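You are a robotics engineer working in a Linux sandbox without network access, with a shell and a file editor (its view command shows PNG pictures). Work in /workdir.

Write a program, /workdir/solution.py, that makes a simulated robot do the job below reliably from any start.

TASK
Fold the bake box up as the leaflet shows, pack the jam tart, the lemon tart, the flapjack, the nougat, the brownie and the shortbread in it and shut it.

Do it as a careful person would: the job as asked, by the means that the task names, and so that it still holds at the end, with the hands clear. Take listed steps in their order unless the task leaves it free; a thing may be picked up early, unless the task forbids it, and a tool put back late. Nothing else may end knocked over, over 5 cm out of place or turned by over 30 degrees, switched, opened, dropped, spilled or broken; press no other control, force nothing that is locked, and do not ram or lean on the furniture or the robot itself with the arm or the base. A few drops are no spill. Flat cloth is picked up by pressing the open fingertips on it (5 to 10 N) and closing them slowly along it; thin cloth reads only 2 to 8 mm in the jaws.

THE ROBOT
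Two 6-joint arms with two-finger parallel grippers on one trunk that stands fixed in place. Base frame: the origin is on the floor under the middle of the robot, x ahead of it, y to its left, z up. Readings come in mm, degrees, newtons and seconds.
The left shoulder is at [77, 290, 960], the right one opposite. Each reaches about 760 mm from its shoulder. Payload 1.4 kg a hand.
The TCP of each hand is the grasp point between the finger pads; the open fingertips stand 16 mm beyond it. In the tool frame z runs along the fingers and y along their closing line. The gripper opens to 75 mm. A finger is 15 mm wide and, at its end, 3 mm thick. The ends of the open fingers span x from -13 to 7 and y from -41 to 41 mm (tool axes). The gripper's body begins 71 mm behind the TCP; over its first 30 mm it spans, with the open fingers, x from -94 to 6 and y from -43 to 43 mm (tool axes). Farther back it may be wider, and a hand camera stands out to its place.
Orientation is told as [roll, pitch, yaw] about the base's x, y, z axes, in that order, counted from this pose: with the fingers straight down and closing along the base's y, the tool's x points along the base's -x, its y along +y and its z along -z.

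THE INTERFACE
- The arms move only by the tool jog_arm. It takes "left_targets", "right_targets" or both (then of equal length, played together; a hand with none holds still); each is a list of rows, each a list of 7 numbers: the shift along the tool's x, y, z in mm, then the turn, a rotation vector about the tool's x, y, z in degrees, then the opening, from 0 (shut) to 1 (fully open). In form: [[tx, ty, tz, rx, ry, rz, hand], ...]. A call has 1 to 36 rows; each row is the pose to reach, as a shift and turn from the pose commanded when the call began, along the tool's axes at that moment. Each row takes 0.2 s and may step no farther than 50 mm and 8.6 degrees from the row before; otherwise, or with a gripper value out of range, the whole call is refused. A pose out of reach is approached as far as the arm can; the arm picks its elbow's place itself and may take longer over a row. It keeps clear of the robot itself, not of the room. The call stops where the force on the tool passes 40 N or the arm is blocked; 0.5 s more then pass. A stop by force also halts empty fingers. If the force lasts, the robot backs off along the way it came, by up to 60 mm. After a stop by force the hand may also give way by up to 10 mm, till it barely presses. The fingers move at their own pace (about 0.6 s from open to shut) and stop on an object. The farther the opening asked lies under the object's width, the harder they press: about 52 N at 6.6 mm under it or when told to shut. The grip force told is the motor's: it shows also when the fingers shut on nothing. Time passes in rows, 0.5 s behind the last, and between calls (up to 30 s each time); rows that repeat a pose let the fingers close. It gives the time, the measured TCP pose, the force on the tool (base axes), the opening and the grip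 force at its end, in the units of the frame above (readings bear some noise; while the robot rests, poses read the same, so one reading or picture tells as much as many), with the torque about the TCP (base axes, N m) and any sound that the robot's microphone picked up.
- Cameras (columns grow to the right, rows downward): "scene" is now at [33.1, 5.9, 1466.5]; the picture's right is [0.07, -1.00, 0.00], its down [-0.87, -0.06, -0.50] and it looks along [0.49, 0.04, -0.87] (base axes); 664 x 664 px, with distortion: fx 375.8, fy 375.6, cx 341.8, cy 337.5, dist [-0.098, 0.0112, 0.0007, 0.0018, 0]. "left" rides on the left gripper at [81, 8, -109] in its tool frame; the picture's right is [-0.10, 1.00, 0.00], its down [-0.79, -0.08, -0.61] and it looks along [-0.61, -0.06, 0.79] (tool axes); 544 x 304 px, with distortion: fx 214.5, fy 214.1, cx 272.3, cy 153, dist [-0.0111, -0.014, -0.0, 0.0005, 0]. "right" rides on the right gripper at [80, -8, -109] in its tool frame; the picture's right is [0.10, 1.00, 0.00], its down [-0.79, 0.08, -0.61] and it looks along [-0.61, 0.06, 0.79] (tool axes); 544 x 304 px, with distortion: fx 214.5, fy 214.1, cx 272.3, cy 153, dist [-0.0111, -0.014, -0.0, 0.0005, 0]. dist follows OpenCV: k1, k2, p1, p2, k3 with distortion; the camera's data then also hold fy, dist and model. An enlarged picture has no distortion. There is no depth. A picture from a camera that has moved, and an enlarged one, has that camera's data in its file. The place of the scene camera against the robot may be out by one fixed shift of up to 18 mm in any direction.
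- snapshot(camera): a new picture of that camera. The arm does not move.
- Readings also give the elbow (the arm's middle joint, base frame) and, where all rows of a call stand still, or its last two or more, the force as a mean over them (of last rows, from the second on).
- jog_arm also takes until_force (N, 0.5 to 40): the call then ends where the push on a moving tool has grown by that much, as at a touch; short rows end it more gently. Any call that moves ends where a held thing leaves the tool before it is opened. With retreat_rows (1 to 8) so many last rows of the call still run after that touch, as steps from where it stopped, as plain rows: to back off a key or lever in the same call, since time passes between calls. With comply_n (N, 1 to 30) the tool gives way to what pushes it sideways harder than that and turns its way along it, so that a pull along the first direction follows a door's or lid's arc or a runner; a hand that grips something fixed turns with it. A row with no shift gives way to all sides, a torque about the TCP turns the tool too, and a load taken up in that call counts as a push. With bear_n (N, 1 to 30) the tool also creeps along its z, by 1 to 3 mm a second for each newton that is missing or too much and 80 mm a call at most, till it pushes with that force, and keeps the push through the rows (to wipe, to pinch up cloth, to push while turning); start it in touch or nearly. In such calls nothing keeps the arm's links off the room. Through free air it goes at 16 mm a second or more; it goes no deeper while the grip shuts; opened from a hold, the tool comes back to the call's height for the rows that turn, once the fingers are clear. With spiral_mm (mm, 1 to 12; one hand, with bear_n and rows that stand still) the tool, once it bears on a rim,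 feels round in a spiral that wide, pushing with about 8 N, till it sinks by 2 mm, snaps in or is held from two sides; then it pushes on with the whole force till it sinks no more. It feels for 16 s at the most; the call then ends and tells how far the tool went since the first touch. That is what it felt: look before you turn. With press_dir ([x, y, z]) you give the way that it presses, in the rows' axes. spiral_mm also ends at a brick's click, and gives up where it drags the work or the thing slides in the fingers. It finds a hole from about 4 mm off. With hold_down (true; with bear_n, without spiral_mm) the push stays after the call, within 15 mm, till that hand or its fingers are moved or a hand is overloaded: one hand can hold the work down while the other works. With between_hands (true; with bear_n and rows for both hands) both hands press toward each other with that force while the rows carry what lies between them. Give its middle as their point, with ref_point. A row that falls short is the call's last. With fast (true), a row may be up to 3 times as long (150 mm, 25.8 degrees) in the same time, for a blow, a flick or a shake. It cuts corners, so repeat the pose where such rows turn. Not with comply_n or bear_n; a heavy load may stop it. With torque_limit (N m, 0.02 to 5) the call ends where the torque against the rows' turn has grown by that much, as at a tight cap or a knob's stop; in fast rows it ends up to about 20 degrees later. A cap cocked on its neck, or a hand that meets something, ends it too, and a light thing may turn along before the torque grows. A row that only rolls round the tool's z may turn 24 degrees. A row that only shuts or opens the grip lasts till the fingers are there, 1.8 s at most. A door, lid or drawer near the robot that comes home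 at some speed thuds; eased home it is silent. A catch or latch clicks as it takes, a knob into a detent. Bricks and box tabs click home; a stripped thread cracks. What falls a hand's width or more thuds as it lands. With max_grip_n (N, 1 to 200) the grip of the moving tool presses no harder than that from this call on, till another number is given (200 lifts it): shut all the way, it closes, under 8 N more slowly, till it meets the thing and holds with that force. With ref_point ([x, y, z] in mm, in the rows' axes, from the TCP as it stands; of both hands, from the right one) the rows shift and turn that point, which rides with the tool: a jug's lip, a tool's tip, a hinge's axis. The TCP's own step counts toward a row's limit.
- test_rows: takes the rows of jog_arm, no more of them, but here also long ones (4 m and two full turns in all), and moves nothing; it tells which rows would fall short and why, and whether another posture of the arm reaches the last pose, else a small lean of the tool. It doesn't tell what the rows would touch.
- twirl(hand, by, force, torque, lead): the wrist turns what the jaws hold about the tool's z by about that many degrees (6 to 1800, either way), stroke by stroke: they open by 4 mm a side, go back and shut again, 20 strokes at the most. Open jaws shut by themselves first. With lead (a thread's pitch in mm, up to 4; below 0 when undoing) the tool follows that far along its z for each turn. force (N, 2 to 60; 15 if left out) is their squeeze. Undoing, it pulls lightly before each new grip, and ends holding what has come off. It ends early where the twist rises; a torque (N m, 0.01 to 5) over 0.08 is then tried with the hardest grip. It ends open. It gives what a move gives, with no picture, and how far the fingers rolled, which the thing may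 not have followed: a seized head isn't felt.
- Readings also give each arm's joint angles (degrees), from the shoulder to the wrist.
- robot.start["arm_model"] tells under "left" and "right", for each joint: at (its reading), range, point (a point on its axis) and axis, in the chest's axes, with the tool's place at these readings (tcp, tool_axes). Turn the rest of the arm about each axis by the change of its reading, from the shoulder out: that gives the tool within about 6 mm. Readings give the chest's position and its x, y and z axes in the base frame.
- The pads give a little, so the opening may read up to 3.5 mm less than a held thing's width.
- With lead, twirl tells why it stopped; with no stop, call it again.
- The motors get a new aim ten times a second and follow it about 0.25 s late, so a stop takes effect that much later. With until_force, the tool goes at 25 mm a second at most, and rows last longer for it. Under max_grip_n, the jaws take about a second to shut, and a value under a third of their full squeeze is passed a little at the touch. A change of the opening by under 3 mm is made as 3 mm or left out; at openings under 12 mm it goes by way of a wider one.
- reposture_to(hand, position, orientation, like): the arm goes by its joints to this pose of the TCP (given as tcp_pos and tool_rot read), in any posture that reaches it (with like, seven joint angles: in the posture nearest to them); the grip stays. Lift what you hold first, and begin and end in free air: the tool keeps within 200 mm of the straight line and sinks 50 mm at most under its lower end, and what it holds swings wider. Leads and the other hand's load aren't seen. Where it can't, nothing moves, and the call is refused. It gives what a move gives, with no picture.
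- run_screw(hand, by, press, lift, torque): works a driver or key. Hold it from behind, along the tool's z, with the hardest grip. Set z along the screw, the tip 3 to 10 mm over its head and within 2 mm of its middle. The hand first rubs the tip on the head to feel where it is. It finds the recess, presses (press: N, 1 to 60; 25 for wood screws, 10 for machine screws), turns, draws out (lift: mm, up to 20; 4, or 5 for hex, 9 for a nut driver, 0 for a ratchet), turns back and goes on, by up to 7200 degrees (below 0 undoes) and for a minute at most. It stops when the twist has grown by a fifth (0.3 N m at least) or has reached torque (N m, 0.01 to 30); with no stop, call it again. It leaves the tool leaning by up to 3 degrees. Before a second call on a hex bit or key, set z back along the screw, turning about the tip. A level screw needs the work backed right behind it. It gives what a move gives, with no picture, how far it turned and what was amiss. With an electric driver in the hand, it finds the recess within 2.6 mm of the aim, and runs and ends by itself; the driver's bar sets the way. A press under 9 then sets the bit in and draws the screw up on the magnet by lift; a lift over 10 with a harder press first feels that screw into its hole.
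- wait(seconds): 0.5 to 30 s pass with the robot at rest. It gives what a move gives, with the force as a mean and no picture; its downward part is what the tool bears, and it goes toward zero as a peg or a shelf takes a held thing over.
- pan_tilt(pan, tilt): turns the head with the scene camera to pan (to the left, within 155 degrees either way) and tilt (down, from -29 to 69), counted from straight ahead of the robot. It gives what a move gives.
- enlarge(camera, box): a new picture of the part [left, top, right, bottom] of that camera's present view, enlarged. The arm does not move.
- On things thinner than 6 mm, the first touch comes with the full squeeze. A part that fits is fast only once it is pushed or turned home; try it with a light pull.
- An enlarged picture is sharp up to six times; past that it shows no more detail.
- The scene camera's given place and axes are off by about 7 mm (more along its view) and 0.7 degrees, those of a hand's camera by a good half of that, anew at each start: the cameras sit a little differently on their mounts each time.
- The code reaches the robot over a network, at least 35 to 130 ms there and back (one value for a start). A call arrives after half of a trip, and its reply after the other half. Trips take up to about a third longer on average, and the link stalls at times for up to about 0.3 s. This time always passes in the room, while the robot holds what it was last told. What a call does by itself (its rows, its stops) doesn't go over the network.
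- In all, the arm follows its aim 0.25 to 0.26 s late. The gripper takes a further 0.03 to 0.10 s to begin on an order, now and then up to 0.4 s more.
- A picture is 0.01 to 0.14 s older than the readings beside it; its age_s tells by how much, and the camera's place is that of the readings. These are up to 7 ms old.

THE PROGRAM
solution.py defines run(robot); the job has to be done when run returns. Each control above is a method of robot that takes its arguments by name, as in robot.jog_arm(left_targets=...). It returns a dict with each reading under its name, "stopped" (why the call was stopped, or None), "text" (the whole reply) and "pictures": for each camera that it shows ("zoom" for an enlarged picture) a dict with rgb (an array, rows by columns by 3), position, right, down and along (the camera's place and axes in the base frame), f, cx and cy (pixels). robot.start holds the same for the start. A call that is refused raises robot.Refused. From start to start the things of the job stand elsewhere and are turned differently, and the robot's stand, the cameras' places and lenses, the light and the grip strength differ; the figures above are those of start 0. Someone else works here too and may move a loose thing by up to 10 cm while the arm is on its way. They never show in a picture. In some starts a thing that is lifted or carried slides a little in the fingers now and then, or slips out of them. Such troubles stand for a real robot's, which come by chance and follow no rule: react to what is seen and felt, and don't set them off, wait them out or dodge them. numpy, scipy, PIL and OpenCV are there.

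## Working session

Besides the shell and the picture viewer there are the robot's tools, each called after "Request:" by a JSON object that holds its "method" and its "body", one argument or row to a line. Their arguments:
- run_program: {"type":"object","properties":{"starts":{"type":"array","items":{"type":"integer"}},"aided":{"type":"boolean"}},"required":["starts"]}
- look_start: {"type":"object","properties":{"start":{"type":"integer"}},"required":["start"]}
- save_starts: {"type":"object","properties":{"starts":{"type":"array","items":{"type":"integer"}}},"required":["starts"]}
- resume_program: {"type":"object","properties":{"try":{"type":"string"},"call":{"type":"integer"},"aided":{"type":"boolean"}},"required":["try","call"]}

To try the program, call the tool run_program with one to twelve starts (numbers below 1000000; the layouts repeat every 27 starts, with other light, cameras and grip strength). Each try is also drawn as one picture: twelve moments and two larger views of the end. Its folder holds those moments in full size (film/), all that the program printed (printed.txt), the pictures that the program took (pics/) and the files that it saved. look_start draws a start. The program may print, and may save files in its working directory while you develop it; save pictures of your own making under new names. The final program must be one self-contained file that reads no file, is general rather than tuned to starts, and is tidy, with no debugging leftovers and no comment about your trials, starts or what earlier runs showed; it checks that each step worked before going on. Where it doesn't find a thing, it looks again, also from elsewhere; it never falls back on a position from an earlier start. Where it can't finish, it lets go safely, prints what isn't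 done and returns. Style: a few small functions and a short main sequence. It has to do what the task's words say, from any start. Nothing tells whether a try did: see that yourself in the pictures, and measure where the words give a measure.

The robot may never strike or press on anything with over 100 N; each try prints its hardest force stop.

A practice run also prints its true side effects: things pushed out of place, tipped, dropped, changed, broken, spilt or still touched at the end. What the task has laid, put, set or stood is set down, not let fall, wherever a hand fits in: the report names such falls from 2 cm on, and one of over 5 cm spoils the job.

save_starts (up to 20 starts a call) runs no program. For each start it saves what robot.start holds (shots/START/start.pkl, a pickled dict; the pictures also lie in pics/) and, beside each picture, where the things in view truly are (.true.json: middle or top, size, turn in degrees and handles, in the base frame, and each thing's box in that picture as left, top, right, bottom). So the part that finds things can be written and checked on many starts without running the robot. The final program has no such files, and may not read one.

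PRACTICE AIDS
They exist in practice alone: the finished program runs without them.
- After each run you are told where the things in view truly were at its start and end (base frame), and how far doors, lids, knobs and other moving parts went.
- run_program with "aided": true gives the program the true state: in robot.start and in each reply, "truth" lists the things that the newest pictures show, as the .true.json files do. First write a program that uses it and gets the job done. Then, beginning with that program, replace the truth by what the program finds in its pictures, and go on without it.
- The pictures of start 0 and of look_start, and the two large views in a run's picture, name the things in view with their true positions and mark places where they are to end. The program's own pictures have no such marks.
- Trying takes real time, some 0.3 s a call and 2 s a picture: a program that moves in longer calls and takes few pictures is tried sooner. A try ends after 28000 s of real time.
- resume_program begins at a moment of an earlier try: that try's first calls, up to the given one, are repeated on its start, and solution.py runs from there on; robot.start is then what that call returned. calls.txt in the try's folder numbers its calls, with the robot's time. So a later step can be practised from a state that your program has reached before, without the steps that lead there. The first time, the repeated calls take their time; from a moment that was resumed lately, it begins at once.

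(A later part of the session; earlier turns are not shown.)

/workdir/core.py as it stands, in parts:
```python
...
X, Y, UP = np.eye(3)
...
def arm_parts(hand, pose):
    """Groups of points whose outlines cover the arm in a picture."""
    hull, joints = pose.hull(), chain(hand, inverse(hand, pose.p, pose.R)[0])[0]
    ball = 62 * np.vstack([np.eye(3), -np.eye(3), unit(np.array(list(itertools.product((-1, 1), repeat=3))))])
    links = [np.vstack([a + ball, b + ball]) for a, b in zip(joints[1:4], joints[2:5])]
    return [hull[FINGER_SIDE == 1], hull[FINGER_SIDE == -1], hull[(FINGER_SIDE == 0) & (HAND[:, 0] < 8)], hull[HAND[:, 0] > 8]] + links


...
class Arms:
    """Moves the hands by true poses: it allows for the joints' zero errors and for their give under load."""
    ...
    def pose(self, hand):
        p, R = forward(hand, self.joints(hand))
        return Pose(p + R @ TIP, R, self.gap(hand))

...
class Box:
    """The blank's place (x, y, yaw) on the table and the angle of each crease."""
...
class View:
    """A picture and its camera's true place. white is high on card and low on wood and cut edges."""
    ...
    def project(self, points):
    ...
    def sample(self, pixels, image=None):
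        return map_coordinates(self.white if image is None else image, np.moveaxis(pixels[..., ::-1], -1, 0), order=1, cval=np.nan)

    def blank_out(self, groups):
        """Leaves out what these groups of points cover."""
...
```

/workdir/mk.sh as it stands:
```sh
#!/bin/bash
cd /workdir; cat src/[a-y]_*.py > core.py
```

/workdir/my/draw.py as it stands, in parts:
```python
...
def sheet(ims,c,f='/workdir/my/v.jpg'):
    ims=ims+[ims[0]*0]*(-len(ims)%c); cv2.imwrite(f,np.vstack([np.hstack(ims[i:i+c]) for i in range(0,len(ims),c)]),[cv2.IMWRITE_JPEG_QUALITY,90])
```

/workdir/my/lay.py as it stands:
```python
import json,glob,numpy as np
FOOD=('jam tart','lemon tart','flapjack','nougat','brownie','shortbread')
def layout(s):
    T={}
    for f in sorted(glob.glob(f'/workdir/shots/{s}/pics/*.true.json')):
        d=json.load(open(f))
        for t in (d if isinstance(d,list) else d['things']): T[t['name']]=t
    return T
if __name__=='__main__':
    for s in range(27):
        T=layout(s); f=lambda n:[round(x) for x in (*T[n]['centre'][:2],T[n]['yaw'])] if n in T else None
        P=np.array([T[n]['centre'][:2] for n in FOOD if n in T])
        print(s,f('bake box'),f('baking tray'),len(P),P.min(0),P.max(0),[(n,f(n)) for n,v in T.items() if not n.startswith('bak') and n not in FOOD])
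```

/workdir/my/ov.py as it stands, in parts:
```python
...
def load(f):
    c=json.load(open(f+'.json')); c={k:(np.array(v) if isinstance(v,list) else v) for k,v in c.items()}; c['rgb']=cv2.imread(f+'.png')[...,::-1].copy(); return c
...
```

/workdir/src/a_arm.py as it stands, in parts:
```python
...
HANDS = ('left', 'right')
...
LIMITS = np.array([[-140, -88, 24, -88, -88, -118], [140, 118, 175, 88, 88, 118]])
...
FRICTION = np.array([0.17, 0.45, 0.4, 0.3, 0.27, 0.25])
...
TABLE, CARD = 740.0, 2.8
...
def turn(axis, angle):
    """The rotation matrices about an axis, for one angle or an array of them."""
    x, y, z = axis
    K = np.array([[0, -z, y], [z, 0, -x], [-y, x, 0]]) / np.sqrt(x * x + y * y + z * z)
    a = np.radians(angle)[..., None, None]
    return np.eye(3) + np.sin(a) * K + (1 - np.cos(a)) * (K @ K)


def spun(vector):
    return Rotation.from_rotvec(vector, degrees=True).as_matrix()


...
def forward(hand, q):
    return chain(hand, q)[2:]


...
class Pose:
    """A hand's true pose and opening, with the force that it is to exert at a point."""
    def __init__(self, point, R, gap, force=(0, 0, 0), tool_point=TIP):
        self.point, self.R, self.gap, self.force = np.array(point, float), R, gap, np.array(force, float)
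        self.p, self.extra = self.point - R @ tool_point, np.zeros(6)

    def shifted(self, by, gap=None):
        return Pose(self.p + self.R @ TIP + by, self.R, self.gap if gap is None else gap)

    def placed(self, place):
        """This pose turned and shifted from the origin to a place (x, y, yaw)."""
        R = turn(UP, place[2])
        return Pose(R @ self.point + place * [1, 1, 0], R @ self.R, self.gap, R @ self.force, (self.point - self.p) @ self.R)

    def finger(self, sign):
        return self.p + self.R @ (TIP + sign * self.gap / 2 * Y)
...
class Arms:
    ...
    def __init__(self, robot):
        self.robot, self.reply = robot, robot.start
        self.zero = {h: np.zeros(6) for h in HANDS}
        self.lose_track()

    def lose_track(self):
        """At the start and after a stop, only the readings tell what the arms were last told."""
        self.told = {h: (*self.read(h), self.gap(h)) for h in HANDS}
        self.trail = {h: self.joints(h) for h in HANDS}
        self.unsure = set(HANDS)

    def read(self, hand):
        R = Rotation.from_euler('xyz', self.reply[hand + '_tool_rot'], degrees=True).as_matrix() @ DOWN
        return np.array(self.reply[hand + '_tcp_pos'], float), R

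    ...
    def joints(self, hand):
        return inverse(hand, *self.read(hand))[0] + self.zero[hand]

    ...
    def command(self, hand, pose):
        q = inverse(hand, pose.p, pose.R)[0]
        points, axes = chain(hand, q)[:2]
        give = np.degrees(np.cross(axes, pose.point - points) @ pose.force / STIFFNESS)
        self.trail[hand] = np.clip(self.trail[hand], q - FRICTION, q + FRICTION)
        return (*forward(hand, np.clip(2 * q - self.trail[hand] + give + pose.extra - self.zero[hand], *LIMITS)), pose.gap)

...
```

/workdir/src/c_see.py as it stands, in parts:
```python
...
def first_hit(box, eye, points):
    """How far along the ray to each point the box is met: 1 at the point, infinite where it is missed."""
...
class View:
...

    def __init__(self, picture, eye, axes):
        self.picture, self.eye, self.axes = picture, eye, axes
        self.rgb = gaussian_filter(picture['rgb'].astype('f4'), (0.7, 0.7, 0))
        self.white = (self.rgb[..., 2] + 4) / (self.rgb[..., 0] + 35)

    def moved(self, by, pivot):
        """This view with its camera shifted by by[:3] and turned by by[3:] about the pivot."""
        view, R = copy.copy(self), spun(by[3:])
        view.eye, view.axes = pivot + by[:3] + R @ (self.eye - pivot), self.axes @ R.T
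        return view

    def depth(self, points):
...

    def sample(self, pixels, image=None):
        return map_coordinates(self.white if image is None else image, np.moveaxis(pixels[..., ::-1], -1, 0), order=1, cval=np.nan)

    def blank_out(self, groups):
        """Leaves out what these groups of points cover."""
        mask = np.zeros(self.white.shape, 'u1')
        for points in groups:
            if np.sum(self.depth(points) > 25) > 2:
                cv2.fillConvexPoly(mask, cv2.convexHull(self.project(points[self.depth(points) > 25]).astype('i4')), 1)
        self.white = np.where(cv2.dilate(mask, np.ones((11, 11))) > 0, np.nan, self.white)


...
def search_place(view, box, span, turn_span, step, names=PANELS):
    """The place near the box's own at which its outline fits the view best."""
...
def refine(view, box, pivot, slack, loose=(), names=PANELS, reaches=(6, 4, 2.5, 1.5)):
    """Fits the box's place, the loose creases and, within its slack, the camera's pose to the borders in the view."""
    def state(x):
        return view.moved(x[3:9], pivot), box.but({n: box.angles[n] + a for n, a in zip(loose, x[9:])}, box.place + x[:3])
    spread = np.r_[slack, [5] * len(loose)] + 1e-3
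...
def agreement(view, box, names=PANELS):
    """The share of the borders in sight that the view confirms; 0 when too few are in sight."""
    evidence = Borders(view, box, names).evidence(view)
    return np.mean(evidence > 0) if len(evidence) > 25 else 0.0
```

View /workdir/my/v.jpg

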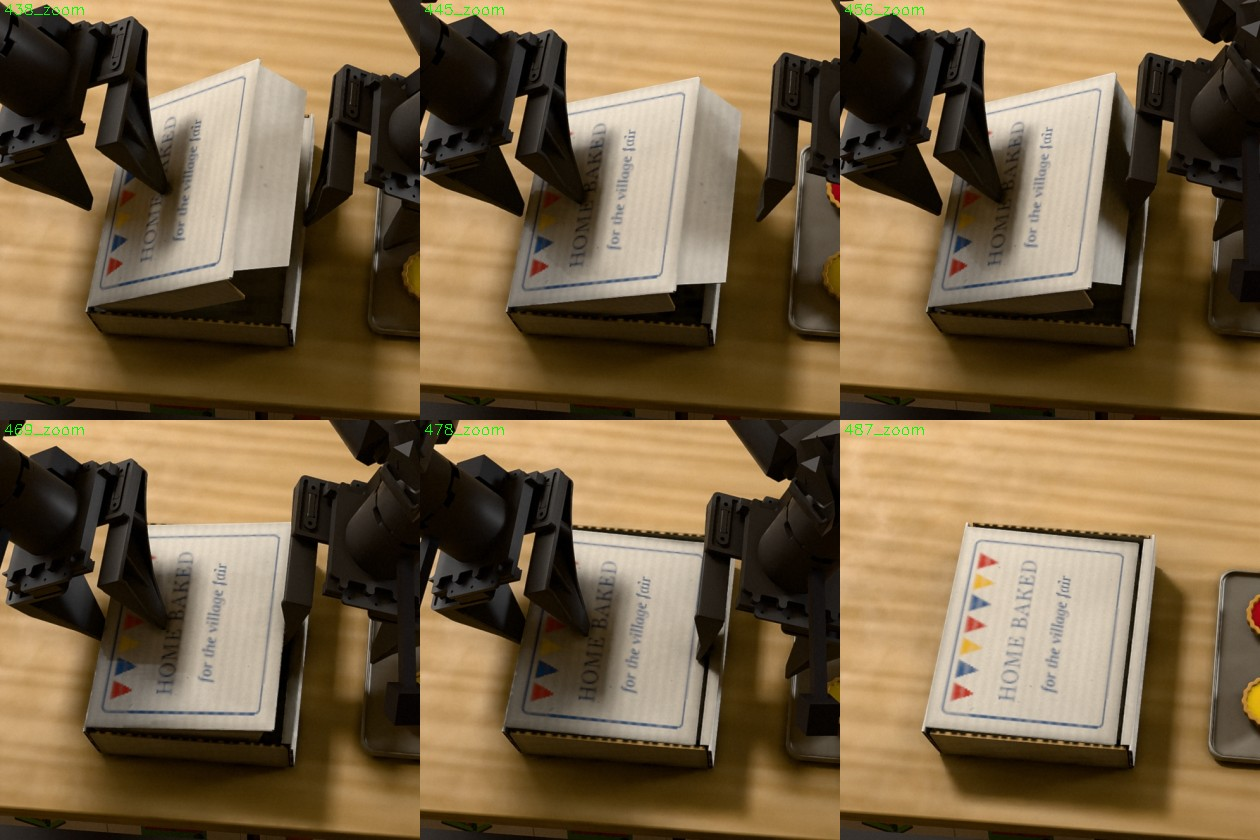

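```bash
cd /workdir; cat my/t4.py my/t5.py my/draw.py my/cal2.py my/tips.py; grep -n "^def \|^class " vis.py lib.py; cat shots/2/pics/000_left.json | head -50 | tr -d ' \n'
```

```text
from draw import *
import pickle,glob,time
from dev import ZERO
M={(18,'left'):[6.1,-.1,-4,.2,-.5,0],(18,'right'):[-11.3,-.9,6.5,-.2,.2,0],(2,'left'):[-.4,2.3,.3,.2,.4,0]}
ims=[]; s=18
for f in [f for r in sys.argv[1:] for f in sorted(glob.glob(f'/workdir/runs/{r}*/look*.pkl'))]:
    d=pickle.load(open(f,'rb')); h=d['hand']; pic=d['pic']
    if not h: continue
    class Rb: start=d['reply']
    A=Arms(Rb); A.zero={k:np.array(ZERO[s][k]) for k in HANDS}
    p0,R0=A.read(h); P=A.pose(h); m=np.array(M[s,h])
    ax=np.array([pic[k] for k in('right','down','along')])
    v=View(pic,P.p+P.R@(R0.T@(pic['position']-p0)+m[:3]),ax@R0@spun(m[3:]).T@P.R.T)
    v.blank_out(arm_parts(h,P)[:3]+arm_parts(other(h),A.pose(other(h))))
    box=Box(d['place'],d['angles']); t=time.time()
    b=search_place(v,box,18,3,3); v2,b2=refine(v,b,P.point,[10,10,4,0,0,2,2,2,0],[n for n in d['names']])
    R,tt=b2.frame('base'); loc=R.T@(P.point-tt); R,tt=box.frame('base'); err=R@loc+tt-P.point
    print(f[14:17],f[-7:-4],h[0],'q',A.joints(h).astype(int),'tip err',err,'z %.1f'%((v2.eye-v.eye)[2]),'rot',spin_of(v2.axes.T@v.axes)+[0,0,box.place[2]-b2.place[2]],'agree %.2f'%(agreement(v2,b2)))
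    ims.append(drawn(v2,b2))
sheet(ims[:12],3)
from draw import *
import pickle,glob,time
from dev import ZERO
M={(18,'left'):[6.1,-.1,-4,.2,-.5,0],(18,'right'):[-11.3,-.9,6.5,-.2,.2,0],(2,'left'):[-.4,2.3,.3,.2,.4,0]}
ims=[]; s=2
for f in [f for r in sys.argv[1:] for f in sorted(glob.glob(f'/workdir/runs/{r}*/look*.pkl'))]:
    d=pickle.load(open(f,'rb')); h=d['hand']; pic=d['pic']; s=int(f.split('start')[1].split('/')[0])
    if not h: continue
    class Rb: start=d['reply']
    A=Arms(Rb); A.zero={k:np.array(ZERO[s][k]) for k in HANDS}
    p0,R0=A.read(h); P=A.pose(h); m=np.array(M[s,h])
    ax=np.array([pic[k] for k in('right','down','along')])
    v=View(pic,P.p+P.R@(R0.T@(pic['position']-p0)+m[:3]),ax@R0@spun(m[3:]).T@P.R.T)
    v.blank_out(arm_parts(h,P)[:3])
    box=Box(d['place']); t=time.time()
    b=search_place(v,box,18,3,3); v2,b2=refine(v,b,P.point,[10,10,4,0,0,8,5,5,0],reaches=(8,6,4,2.5,1.5,1.5))
    Rr=v2.axes.T@v.axes; T=lambda p:v2.eye+Rr@(p-v.eye); nm=min(('left side','right side'),key=lambda n:np.linalg.norm(box.crease(n)[0]-P.point)); J=Jaws(b2,nm,1,0,0); sg=np.sign(P.R[:,1]@J.out)
    c=lambda p:np.array([(J.foot-p)@J.out,p[2]-TABLE]); fi,fo=T(P.finger(-sg)),T(P.finger(sg))
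    print(f[-7:-4],s,'q',A.joints(h).astype(int),'read',c(P.finger(-sg))[1:],c(P.finger(sg))[1:],'in',c(fi),'out',c(fo),'rot',spin_of(Rr)+[0,0,box.place[2]-b2.place[2]],'agree %.2f'%(agreement(v2,b2)))
    ims.append(drawn(v2,b2))
sheet(ims,4)
import sys; sys.path.insert(0,'/workdir')
from core import *
np.set_printoptions(precision=1, suppress=True, linewidth=200)
def drawn(view,box,k=1,names=PANELS):
    im=view.picture['rgb'][...,::-1].copy(); im[np.isnan(view.white)]//=2
    im=cv2.resize(im,None,fx=k,fy=k,interpolation=cv2.INTER_CUBIC); B=Borders(view,box,names); d=B.find(view,1.5)[1]
    for q,g in zip(B.pixels,d):
        if np.isfinite(g): cv2.circle(im,tuple(int(round(v)) for v in (q+.5)*k-.5),1,(0,200,0) if g>.04 else (0,0,255),-1)
    return im
def sheet(ims,c,f='/workdir/my/v.jpg'):
    ims=ims+[ims[0]*0]*(-len(ims)%c); cv2.imwrite(f,np.vstack([np.hstack(ims[i:i+c]) for i in range(0,len(ims),c)]),[cv2.IMWRITE_JPEG_QUALITY,90])
import sys; sys.path.insert(0,'/workdir')
from vis import *
import pickle
out=pickle.load(open('my/cal.pkl','rb'))
def grav(h,q):
    # rough gravity torque shape per joint: horizontal lever of the hand's mass
    p,R,J=fk(h,q); c=p-R@np.array([30,0,110.]); 
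    Jc=J[:3]+np.cross(J[3:].T,c-p).T
    return -Jc[2]/100
def campose(d,x,model):
    h=d['h']; q=ik(h,d['p'],d['R'])[0]; dq=x[:6].copy()
    if 'g' in model: dq+=x[12:18]*grav(h,q)
    if 'b' in model: dq+=x[18:24]*np.sign(d['dir'])
    if 's' in model: dq+=x[24:30]*q/100
    p,R,_=fk(h,q+dq); pic=d['pic']; Rm=Rot.from_rotvec(np.radians(x[9:12])).as_matrix()
    return {**pic,'position':p+R@(d['R'].T@(pic['position']-d['p'])+x[6:9]),**{k:R@Rm@d['R'].T@pic[k] for k in ('right','down','along')}},p,R
for s in out:
  for h in HANDS:
    D=[d for d in out[s] if d['h']==h]; prev=ik(h,np.array(PARK[h][0],float),PARK[h][1])[0]
    for d in D: q=ik(h,*d['cmd'])[0]; d['dir']=q-prev; prev=q
    D=[d for d in D if np.median(np.abs(d['res']))<.4 and len(d['P'])>55]
    for model in ('',):
        def f(x):
            r=[np.sum((project(campose(d,x,model)[0],d['P'])-d['e'])*d['n'],1)*3/np.sqrt(len(d['P'])) for d in D]
            return np.r_[np.concatenate(r),x[:6]/5,x[6:9]/5,x[9:12]/.5,x[12:]/2]
        x=least_squares(f,np.zeros(30),loss='soft_l1').x
        E=[];Rr=[]
        for d in D:
            c,p,R=campose(d,x,model); t=moved(d['pic'],d['x'])
            Mt=np.array([t[k] for k in ('right','down','along')]).T; Mc=np.array([c[k] for k in ('right','down','along')]).T
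            tip=p+R@TIP; E.append(t['position']+Mt@Mc.T@(tip-c['position'])-tip); Rr.append(rotvec(Mt@Mc.T))
        print(s,h[0],len(D),'%-3s'%model,'dq',x[:6],'mount',x[6:9],x[9:12],'rms tip',np.sqrt(np.mean(np.square(E),0)),'rot',np.sqrt(np.mean(np.square(Rr),0)),x[12:18] if 'g' in model else '',x[18:24] if 'b' in model else '')
import sys; sys.path.insert(0,'/workdir')
from vis import *
import pickle
ims=[]
mount={(18,'left'):[6.1,-.1,-4],(18,'right'):[-11.3,-.9,6.5],(2,'left'):[-.4,2.3,.3],(2,'right'):[-1.9,-.9,-2.7],(45,'left'):[2.8,2.1,-2.6],(45,'right'):[.4,-.5,1.4]}
for s in (18,2,45):
    L=pickle.load(open(f'runs/016_start{s}/log.pkl','rb')); row=[]
    for h in HANDS:
        rs=[r for r in L[2:] if r['hand']==h]; pic=rs[0]['pictures'][h]; m=rs[0]['move']
        p=np.array(m[h+'_tcp_pos']); R=from_rpy(m[h+'_tool_rot'])
        im=np.median([r['pictures'][h]['rgb'] for r in rs],0).astype('u1')
        big=cv2.resize(im[100:240,180:370],None,fx=5,fy=5,interpolation=cv2.INTER_CUBIC)
        c=moved(pic,np.r_[R@mount[s,h],0,0,0])
        F=np.array([(x,sg*y,z) for sg in (-1,1) for x,y,z in ((-8,37.5,16),(-8,41,16),(5,37.5,16),(5,41,16),(5,37.5,-20),(5,37.5,-50))])
        for q in project(c,F@R.T+p): cv2.circle(big,tuple(int(v) for v in (q-[180,100]+.5)*5),3,(0,255,0),-1)
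        row.append(big); print(s,h,R.T@(pic['position']-p),pic['f'],pic['cx'],pic['cy'],m[h+'_finger_gap'])
    ims.append(np.hstack(row))
cv2.imwrite('my/v.jpg',np.vstack(ims)[...,::-1])
vis.py:4:def inside(poly, q):
vis.py:9:def outline(step=6):
vis.py:21:def white(rgb):
vis.py:24:def moved(pic, x):
vis.py:27:def normals(pic, P, N):
vis.py:31:def sample(im, q): return map_coordinates(im, [q[..., 1], q[..., 0]], order=1, cval=np.nan)
vis.py:32:def snap(W, q, n, reach):
vis.py:41:def hand_mask(pic, p, R, gap):
vis.py:48:def fit_cam(pic, box, mask=None, coarse=True):
lib.py:12:def rot(axis, deg):
lib.py:17:def rx(d): return rot([1, 0, 0], d)
lib.py:18:def ry(d): return rot([0, 1, 0], d)
lib.py:19:def rz(d): return rot([0, 0, 1], d)
lib.py:22:def aim(azimuth=0, tilt=0, roll=0):
lib.py:27:def rpy(R):
lib.py:31:def from_rpy(a):
lib.py:35:def rotvec(R):
lib.py:39:def ik(hand, p, R):
lib.py:65:class Arms:
lib.py:127:def project(pic, P):
lib.py:139:def zoom(robot, pic, P, radius, camera='scene'):
lib.py:147:def truth(r):
lib.py:151:def angles(r):
lib.py:155:def fk(hand, q):
lib.py:172:def pressing(hand, p, R, force):
lib.py:179:def felt(A, h, K=None):
lib.py:185:def hand_points(gap=0.0):
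lib.py:199:def both(pts):
lib.py:221:class Box:
lib.py:263:def margin(h, poses):
lib.py:267:def body(poses, gap=0):
lib.py:272:def apart(a, b):
lib.py:276:def facing(h, d, tilt, tips, tip=TIP, leans=range(-30, 31, 5), signs=(-1, 1)):
lib.py:290:def travel(A, h, p, R, grip=None, height=130):
lib.py:310:def park(A, *hands):
lib.py:315:def hold(A, h, box, spots, avoid, force=(0, 0, -16)):
lib.py:341:def let_go(A, h, p, R):
lib.py:345:def polar(o, n, a):
lib.py:349:def pry(A, h, H, o, L, R, N, f, top, rep=None):
lib.py:369:def sweep_way(H, o, n, L, a0, a1, k=12, tilt=0):
{"position":[181.4,90.7,1110.8],"right":[0.0998,0.9947,-0.0229],"down":[0.7841,-0.0644,0.6174],"along":[0.6126,-0.0796,-0.7864],"f":214.5,"cx":272.3,"cy":153.0,"fy":214.1,"dist":[-0.0111,-0.014,-0.0,0.0005,0],"model":"radial","age_s":0.034}
```

```bash
cd /workdir; cat my/f3.py; python3 my/cal2.py; python3 my/t4.py 054 | awk 'NR%2==0' | cut -c1-140; python3 my/tips.py; python3 - <<'EOF'
import cv2
im=cv2.imread('/workdir/my/v.jpg'); cv2.imwrite('/workdir/my/v.jpg',cv2.resize(im,None,fx=.5,fy=.5,interpolation=cv2.INTER_AREA))
EOF
```

```text
import sys; sys.path.insert(0,'/workdir')
from core import *
b=Box([390,170,0],{'left side':79,'right side':79})
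places=np.array(list(itertools.product(range(310,520,40),range(70,300,40),range(-105,46,15))),float)
for n in ('left front ear','right front ear','left back ear','right back ear'):
    w=ear_work(b,n); print(n,len(w.styles))
    S={h:w.scores(h,places) for h in HANDS}
    for yaw in range(-105,46,15):
        o=[]
        for h in HANDS:
            idx=np.nonzero(places[:,2]==yaw)[0]; idx=idx[np.argsort(-S[h][idx].max(1))]; n15=(S[h][idx].max(1)>12).sum()
            r=[(best_plan(w,b.but(place=places[i]),h,S[h][i]),places[i]) for i in idx[:min(max(n15,1),8)]]
            p,pl=max(r,key=lambda x:x[0][0]); o.append('%s n%2d ok%d %3.0f %s %-20s'%(h[0],n15,sum(x[0][0]>10 for x in r),p[0],pl[:2].astype(int),p[2]))
        print('  %4d'%yaw,*o)
18 l 13     dq [-0.6  0.7 -0.6  0.7  0.8  4.7] mount [ 6.1 -0.1 -4. ] [ 0.2 -0.5  0. ] rms tip [1.9 2.2 0.9] rot [0.4 0.7 0.3]  
18 r 14     dq [ 0.7 -0.9  1.7 -2.5 -0.7  0.5] mount [-11.3  -0.9   6.5] [-0.2  0.2  0. ] rms tip [3.2 1.6 1.8] rot [0.5 0.8 0.3]  
2 l 10     dq [-0.   2.2 -1.3  1.9  2.   0.1] mount [-0.4  2.3  0.3] [ 0.2  0.4 -0. ] rms tip [2.5 2.9 2.9] rot [0.7 0.9 0.2]  
2 r 13     dq [-0.8  1.5 -0.8  0.7  1.7  0.4] mount [-1.9 -0.9 -2.7] [-0.2 -0.3  0. ] rms tip [2.1 2.1 2.2] rot [0.8 1.2 0.2]  
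45 l 13     dq [-0.6  0.5 -0.6  0.7  0.8  4.3] mount [ 2.8  2.1 -2.6] [ 0.3 -0.  -0. ] rms tip [1.8 2.5 0.9] rot [0.5 0.7 0.3]  
45 r 14     dq [ 0.8 -0.9  1.6 -2.3 -0.8  0.2] mount [ 0.4 -0.5  1.4] [-0.2 -0.6  0. ] rms tip [3.2 1.5 2.2] rot [0.5 0.9 0.3]  
054 001 r q [50 59 54 65  0 50] tip err [1.8 2.4 0. ] z -1.8 rot [ 0.3 -0.9  0. ] agree 0.83
054 003 r q [50 59 54 65  0 50] tip err [4.  4.1 0. ] z -0.7 rot [ 0.9 -0.7  0.5] agree 0.84
054 005 r q [50 58 50 70  0 50] tip err [-0.5  2.   0. ] z -2.4 rot [-0.1 -1.  -0.4] agree 0.85
054 008 l q [ 23  31 113  35  -2  22] tip err [ 0.5 -4.9  0. ] z 1.2 rot [-0.7  0.5 -0.1] agree 0.94
054 010 l q [ 23  31 113  35  -2  23] tip err [ 0.4 -4.7  0. ] z 0.9 rot [-0.7  0.4 -0.1] agree 0.95
054 012 l q [-26  38  89  52   0  63] tip err [-2.7  4.6  0. ] z 2.5 rot [ 0.7 -0.9  0.4] agree 0.77
054 014 l q [ 28  20 132  17   3 -32] tip err [ 0.7 -7.7  0. ] z 1.6 rot [-0.3  0.3 -0.3] agree 0.97
054 016 l q [ 27  19 133  18   3 -33] tip err [-2.5 -8.5  0. ] z 2.0 rot [-0.4  0.5  0.4] agree 0.98
054 018 l q [  3  47  84  44   9 -56] tip err [-1.6 -1.5  0. ] z -0.1 rot [0.3 0.3 0.1] agree 0.99
054 020 l q [  4  47  85  44   9 -56] tip err [-1.1 -3.2  0. ] z 1.1 rot [-0.2  0.4 -0.4] agree 1.00
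054 022 l q [  5  43  91  41   9 -54] tip err [-1.  -3.4  0. ] z 1.3 rot [-0.2  0.3 -0.2] agree 0.84
18 left [  79.     7.7 -110.8] 214.5 272.3 153.0 75.0
18 right [  81.    -6.8 -109.2] 214.5 272.3 153.0 75.0
2 left [  79.     8.  -110.8] 214.5 272.3 153.0 75.2
2 right [  80.8   -6.8 -109.4] 214.5 272.3 153.0 75.2
45 left [  79.1    7.7 -111. ] 214.5 272.3 153.0 74.9
45 right [  81.1   -7.  -109.2] 214.5 272.3 153.0 74.9
```

View /workdir/my/v.jpg

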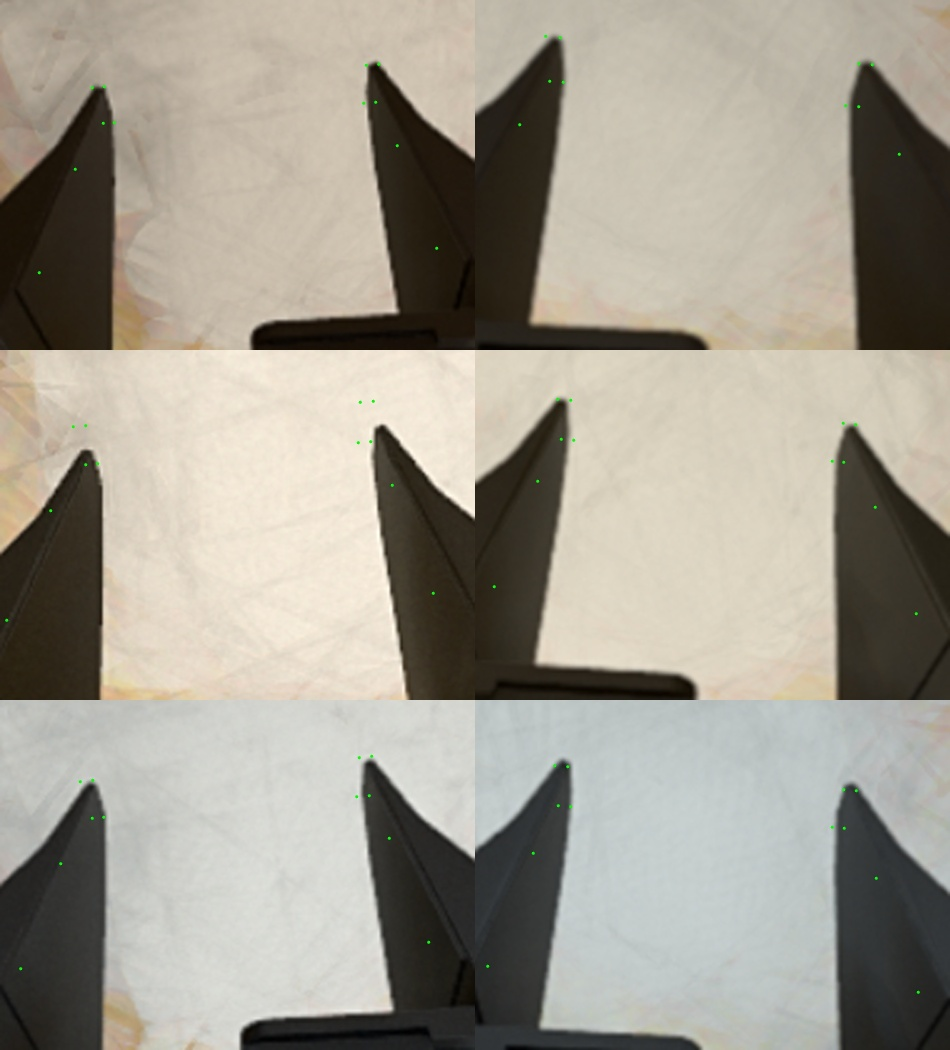

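```bash
cd /workdir; python3 - <<'EOF'
import cv2,numpy as np,pickle
ims=[]
for s in range(28):
    im=cv2.imread(f'shots/{s}/pics/000_scene.png')[20:560]; im=cv2.resize(im,(280,228),interpolation=cv2.INTER_AREA)
    cv2.putText(im,str(s),(3,18),0,.6,(0,255,0),2); ims.append(im)
cv2.imwrite('my/v.jpg',np.vstack([np.hstack(ims[i:i+7]) for i in range(0,28,7)]),[cv2.IMWRITE_JPEG_QUALITY,88])
print([pickle.load(open(f'shots/{s}/start.pkl','rb'))['head pan, tilt'] for s in range(0,27,3)])
EOF
python3 my/lay.py | cut -c1-110
```

```text
[[4.3, 60.3], [9.9, 63.8], [0.6, 56.1], [14.7, 62.0], [4.0, 58.6], [-3.5, 62.2], [4.1, 64.0], [1.9, 61.1], [12.3, 68.1]]
0 [484, 207, -30] None 6 [ 346. -256.] [ 514. -117.] []
1 [486, 248, -9] None 6 [ 431. -186.] [598. -63.] []
2 [393, 192, 7] [414, -180, -143] 6 [ 339. -263.] [489. -97.] []
3 [417, 239, -98] [367, -101, -31] 6 [ 296. -185.] [439. -17.] []
4 [462, 114, -40] None 6 [ 385. -348.] [ 506. -181.] []
5 [499, 242, -39] None 6 [ 486. -190.] [621. -22.] []
6 [559, 244, 32] None 6 [ 459. -269.] [ 580. -103.] []
7 [506, 220, 11] None 6 [ 516. -256.] [638. -90.] []
8 [478, 137, -43] None 6 [ 442. -313.] [ 587. -145.] []
9 [374, 188, -71] None 6 [ 424. -114.] [574. -37.] []
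10 [517, 205, -11] [421, -223, 106] 6 [ 338. -281.] [ 504. -165.] []
11 [394, 178, -37] [506, -182, -168] 6 [ 454. -263.] [ 558. -101.] []
12 [469, 206, 51] [514, -189, 138] 6 [ 435. -270.] [ 593. -108.] []
13 [485, 149, -37] [522, -206, 36] 6 [ 447. -289.] [ 597. -123.] []
14 [415, 113, -61] None 6 [ 442. -321.] [ 591. -154.] []
15 [397, 143, -72] [439, -162, -63] 6 [ 355. -231.] [523. -94.] []
16 [517, 256, -24] [557, -176, -10] 6 [ 507. -257.] [607. -96.] []
17 [397, 229, -106] [372, -129, -81] 6 [ 292. -178.] [452. -80.] []
18 [405, 189, -89] [346, -129, 179] 6 [ 307. -204.] [385. -53.] []
19 [422, 251, -122] [402, -81, 24] 6 [ 337. -165.] [468.   3.] []
20 [447, 318, -27] None 6 [ 355. -126.] [436.  26.] []
21 [297, 150, -28] [275, -171, 172] 6 [ 228. -250.] [323. -91.] []
22 [335, 365, -68] None 6 [380. -93.] [536.  -5.] []
23 [453, 111, 4] None 6 [ 493. -321.] [ 650. -159.] []
24 [287, 206, -101] [299, -83, 177] 6 [ 256. -160.] [341.  -5.] []
25 [348, 329, -21] [319, -44, 28] 6 [ 251. -128.] [388.  40.] []
26 [345, 235, -15] [272, -96, -5] 6 [ 228. -173.] [316. -18.] []
```

View /workdir/my/v.jpg

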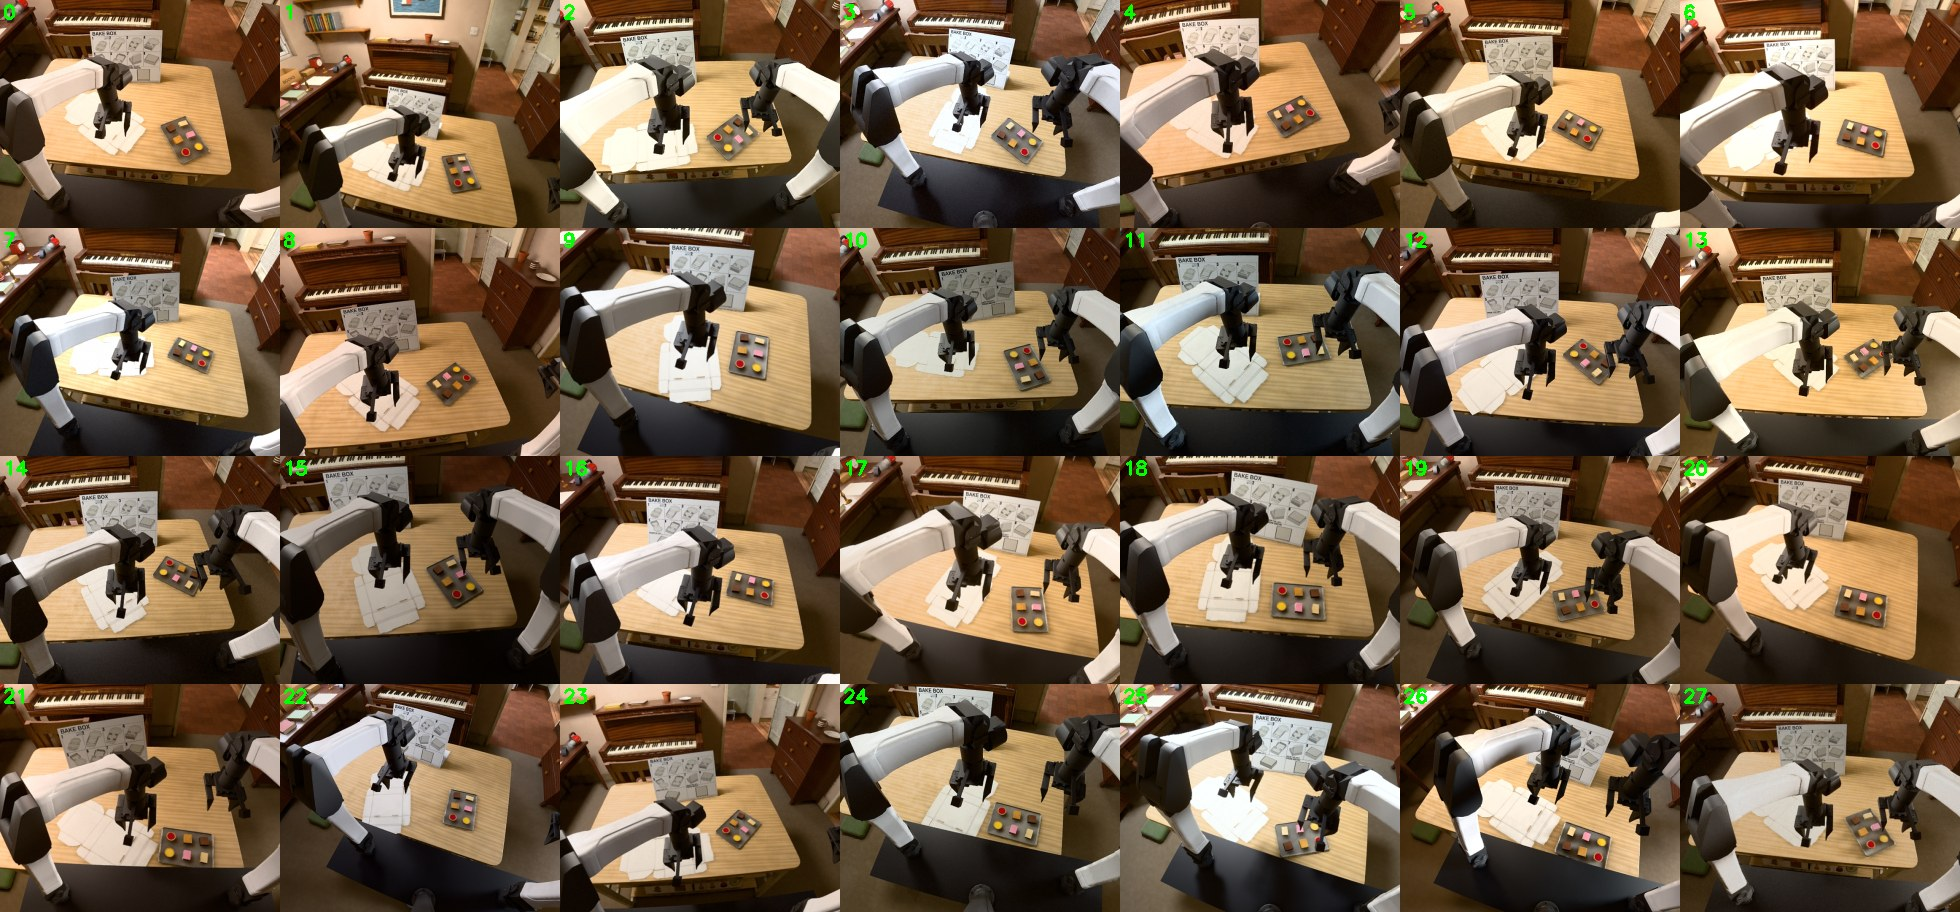

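```bash
cd /workdir; cat > my/t8.py <<'EOF'
from draw import *
import pickle,time
from lay import layout
def start(s):
    st=pickle.load(open(f'/workdir/shots/{s}/start.pkl','rb')); pic=st['pictures']['scene']
    class Rb: start=st
    A=Arms(Rb); v=View(pic,np.array(pic['position']),np.array([pic[k] for k in('right','down','along')]))
    v.blank_out(arm_parts('left',A.pose('left'))+arm_parts('right',A.pose('right')))
    return v
if __name__=='__main__':
  ims=[]
  for s in range(0,30):
    v=start(s); T=layout(s)
    col=lambda p:np.array([np.median(v.sample(v.project(np.array(p)+np.array(list(itertools.product(range(-8,9,4),range(-8,9,4),[0])))),v.rgb[...,k])) for k in range(3)]).astype(int)
    P=np.array([T[n]['centre'] for n in FOOD]); c=P.mean(0)
    if s%3==1: print(s,*[col(p+9*UP) for p in P],'tray',col(P[:4].mean(0)-9*UP))
    g=np.stack(np.meshgrid(np.arange(130,-130,-1.5),np.arange(130,-130,-1.5),[0],indexing='ij'),-1)[:,:,0]+c
    q=v.project(g).astype('f4'); ims.append(cv2.remap(v.picture['rgb'],q[...,0],q[...,1],1)[...,::-1])
  sheet(ims,10)
EOF
cd my; python3 t8.py
```

```text
1 [99 82 56] [128 108  70] [122 101  66] [140 117 103] [119  99  79] [130 115  93] tray [110  92  70]
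4 [179  79  43] [241 174  56] [215 137  50] [208 135 134] [113  64  32] [185 146 101] tray [113  92  74]
7 [189   6  31] [254 229  36] [241 173  74] [254 186 211] [127  80  50] [254 250 176] tray [119 107  93]
10 [143   5  21] [207 173  63] [167 120  48] [204 134 146] [88 54 27] [201 177 121] tray [94 87 76]
13 [175 107  69] [232 179  69] [211 147  55] [222 152 144] [120  73  38] [223 184 116] tray [123 105  78]
16 [176   6  28] [248 201  48] [220 153  67] [250 160 179] [116  69  42] [251 217 160] tray [104  90  75]
19 [148  43  19] [18  9  1] [190 128  42] [215 129 136] [92 52 23] [222 185 124] tray [100  84  62]
22 [145  35  26] [210 170  41] [168 118  53] [200 141 158] [96 59 36] [208 178 130] tray [104  95  88]
25 [146 143 134] [115 106  97] [130 124 110] [134 130 124] [98 77 71] [145 143 132] tray [124 121 109]
28 [145   3  20] [214 175  23] [182 128  46] [64 36 38] [95 57 29] [26 19 10] tray [16 10  6]
```

View /workdir/my/v.jpg

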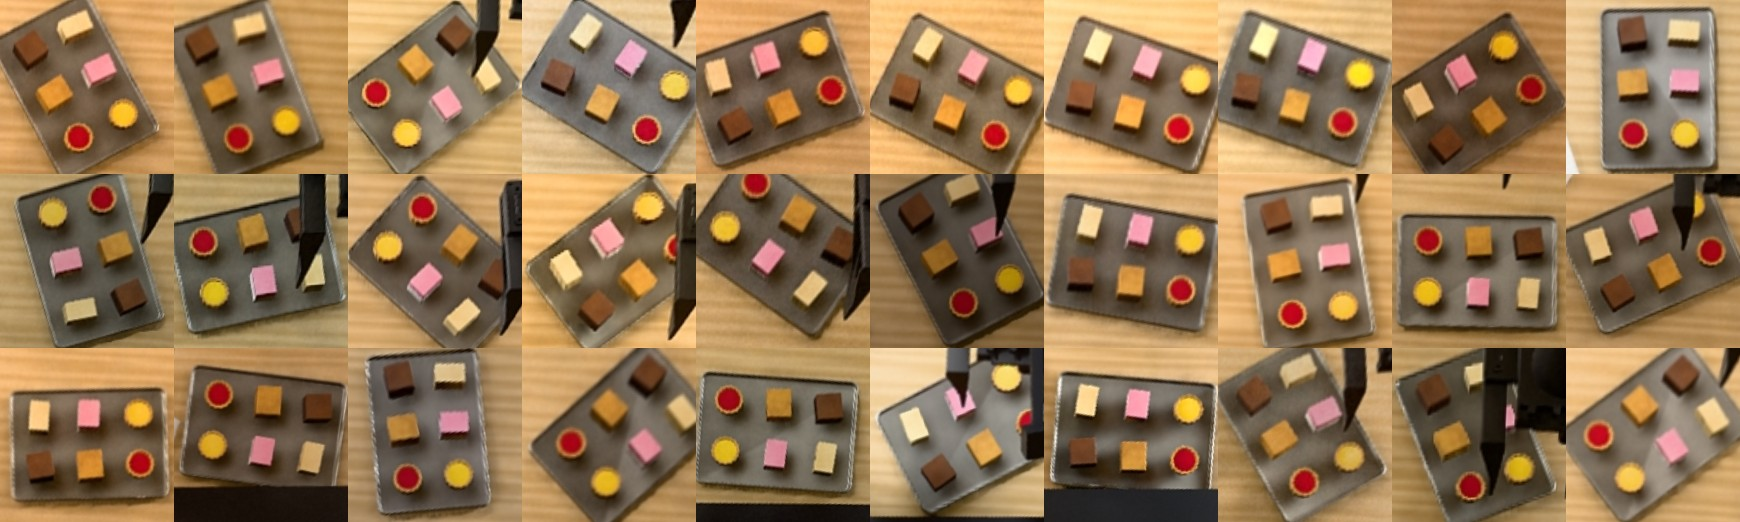

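```bash
cd /workdir; cp -r src my/src_v2; python3 - <<'EOF'
s=open('src/a_arm.py').read()
s=s.replace('''    def placed(self, place):
        """This pose turned and shifted from the origin to a place (x, y, yaw)."""
        R = turn(UP, place[2])
        return Pose(R @ self.point + place * [1, 1, 0], R @ self.R, self.gap, R @ self.force, (self.point - self.p) @ self.R)

''','')
s=s.replace("self.trail = {h: self.joints(h) for h in HANDS}","self.trail = {h: self.joints(h) - self.zero[h] for h in HANDS}")
s=s.replace('''        self.trail[hand] = np.clip(self.trail[hand], q - FRICTION, q + FRICTION)
        return (*forward(hand, np.clip(2 * q - self.trail[hand] + give + pose.extra - self.zero[hand], *LIMITS)), pose.gap)''','''        q = q - self.zero[hand]
        self.trail[hand] = np.clip(self.trail[hand], q - FRICTION, q + FRICTION)
        return (*forward(hand, np.clip(2 * q - self.trail[hand] + give + pose.extra, *LIMITS)), pose.gap)''')
open('src/a_arm.py','w').write(s)

s=open('src/c_see.py').read()
s=s.replace('''    def __init__(self, picture, eye, axes):
        self.picture, self.eye, self.axes = picture, eye, axes
''','''    def __init__(self, picture):
        self.picture, self.eye = picture, np.array(picture['position'], float)
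        self.axes = np.array([picture['right'], picture['down'], picture['along']], float)
''')
s=s.replace('''    def moved(self, by, pivot):
        """This view with its camera shifted by by[:3] and turned by by[3:] about the pivot."""
        view, R = copy.copy(self), spun(by[3:])
        view.eye, view.axes = pivot + by[:3] + R @ (self.eye - pivot), self.axes @ R.T
        return view
''','''    def moved(self, shift, R, pivot=0):
        """This view with its camera turned about the pivot and then shifted."""
        view = copy.copy(self)
        view.eye, view.axes = pivot + shift + R @ (self.eye - pivot), self.axes @ R.T
        return view
''')
s=s.replace("return view.moved(x[3:9], pivot), box","return view.moved(x[3:6], spun(x[6:9]), pivot), box")
s=s.replace('''    def blank_out(self, groups):''','''    def colours(self, grid):
        return cv2.remap(self.rgb, self.project(grid).astype('f4'), None, cv2.INTER_LINEAR)

    def blank_out(self, groups):''')
s=s.replace('''    def sample(self, pixels, image=None):
        return map_coordinates(self.white if image is None else image, ''','''    def sample(self, pixels):
        return map_coordinates(self.white, ''')
s+='''

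def find_blank(view):
    """The flat blank, wherever it lies and however it is turned."""
    boxes = [search_place(view, Box((430, 150, yaw)), 264, 48, 12) for yaw in (0, -90, -180, 90)]
    fits = [refine(view, search_place(view, box, 16, 5, 4), view.eye, SCENE_SLACK) for box in boxes]
    return max(fits, key=lambda fit: agreement(*fit))


def level_grid(middle, span, step):
    offsets = np.arange(-span, span + 0.1, step)
    return middle + offsets[:, None, None] * X + offsets[:, None] * Y


def floor_map(view, box):
    """A function that tells how far points (x, y) keep from the table's edges and from the other things on it."""
    def distance(mask):
        return 4 * (cv2.distanceTransform(np.uint8(mask), cv2.DIST_L2, 5) - cv2.distanceTransform(np.uint8(~mask), cv2.DIST_L2, 5))
    grid = level_grid((500, 100, TABLE), 700, 4)
    colours = np.log(cv2.GaussianBlur(view.colours(grid), (0, 0), 1.5) + 10)
    warmth, light = colours[..., 0] - colours[..., 2], colours[..., 0]
    near = -distance(np.isfinite(first_hit(box, view.eye, grid.reshape(-1, 3))).reshape(light.shape))
    ring = (near > 20) & (near < 70)
    wood = (warmth > 0.72 * np.median(warmth[ring])) & (light > np.median(light[ring]) - 0.75)
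    free = cv2.morphologyEx(np.uint8(wood | (near < 14)), cv2.MORPH_OPEN, np.ones((9, 9)))
    labels = cv2.connectedComponents(cv2.morphologyEx(free & (light > np.median(light[ring]) - 0.4), cv2.MORPH_OPEN, np.ones((9, 9))))[1]
    outline = cv2.convexHull(cv2.findNonZero(np.uint8(labels == np.median(labels[near < 0]))))
    table = cv2.fillConvexPoly(np.zeros_like(free), outline, 1) > 0
    things = cv2.morphologyEx(np.uint8((distance(table) > 25) & (free == 0) & np.isfinite(view.sample(view.project(grid)))), cv2.MORPH_OPEN, np.ones((9, 9)))
    room = np.minimum(distance(table) + 8, distance(things == 0) - 30)
    return lambda points: map_coordinates(room, np.moveaxis(points - grid[0, 0, :2], -1, 0) / 4, order=1, cval=-99)


SCENE_SLACK = (20, 20, 5, 0, 0, 15, 0.7, 0.7, 0)
'''
open('src/c_see.py','w').write(s)
s=open('my/t8.py').read()
s=s.replace("View(pic,np.array(pic['position']),np.array([pic[k] for k in('right','down','along')]))","View(pic)")
open('my/t8.py','w').write(s)
EOF
./mk.sh; cat > my/t9.py <<'EOF'
from t8 import *
from multiprocessing import Pool
def f(s):
    v=start(s); T=layout(s)['bake box']; t=time.time(); v2,b=find_blank(v)
    print(s,b.place-[*T['centre'][:2],T['yaw']],'%.2f %.0fs'%(agreement(v2,b),time.time()-t),end=' | ',flush=True); return v2,b
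pickle.dump(Pool(2).map(f,range(30)),open('blanks.pkl','wb'))
EOF
cat > my/t10.py <<'EOF'
from t8 import *
ims=[]
for v,b in pickle.load(open('blanks.pkl','rb')):
    F=floor_map(v,b); g=level_grid((500,100,TABLE),650,6)[::-1,::-1][20:-25]; im=v.colours(g).astype('u1')[...,::-1].copy()
    cs=cv2.findContours(np.uint8(F(g[...,:2])>0),cv2.RETR_LIST,1)[0]; cv2.drawContours(im,cs,-1,(255,0,0),1); ims.append(im)
sheet(ims,8)
EOF
cd my; export OMP_NUM_THREADS=1; python3 t9.py; python3 t10.py
```

```text
0 [ -90.6  -26.1 -153.2] 0.46 10s | 4 [ -84.1 -108.8   43.4] 0.44 11s | 1 [-100.5 -163.    11.8] 0.42 9s | 5 [ -71.4 -142.8   41.2] 0.42 11s | 2 [ 1.2  2.8 -0.1] 1.00 9s | 6 [-135.  -250.6 -212.7] 0.39 10s | 3 [-4.8 -7.1 -0.2] 1.00 9s | 7 [-122.1  -70.5 -193.7] 0.42 7s | 8 [-15.8   7.7  -0.3] 1.00 9s | 12 [-139.9 -107.   -48.2] 0.44 9s | 13 [ 16.4 -53.4 -54.9] 0.45 9s | 9 [-8.3 -7.8 -0.3] 0.99 11s | 14 [14.  12.1 -0.1] 1.00 8s | 10 [-121.6 -307.8   13.5] 0.47 11s | 15 [ 7.3 -6.7  0.4] 1.00 8s | 11 [-6.4  3.1 -0.2] 1.00 11s | 16 [-127.4 -247.6   26.2] 0.45 10s | 20 [-2.6 -6.9 -0.8] 1.00 10s | 17 [-7.6 -4.5  0. ] 1.00 11s | 21 [  40.4 -141.3   31.2] 0.45 8s | 22 [6.5 8.2 0. ] 0.88 6s | 18 [-14.6   0.5  -0.2] 1.00 11s | 23 [ -4.4 -18.9  -0.2] 0.99 6s | 19 [12.2 -0.1 -0.4] 1.00 8s | 24 [ 9.9  9.8 -0.5] 0.62 8s | 28 [-106.3 -176.3   12.4] 0.39 10s | 25 [  4.  -21.9  -0.4] 0.96 10s | 29 [-4.6 -2.6 -0.8] 1.00 10s | 26 [-0.4 -8.7  0. ] 1.00 10s | 27 [ -93.9  -16.1 -151.8] 0.54 10s | /workdir/core.py:560: RuntimeWarning: overflow encountered in multiply
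  return 4 * (cv2.distanceTransform(np.uint8(mask), cv2.DIST_L2, 5) - cv2.distanceTransform(np.uint8(~mask), cv2.DIST_L2, 5))
```

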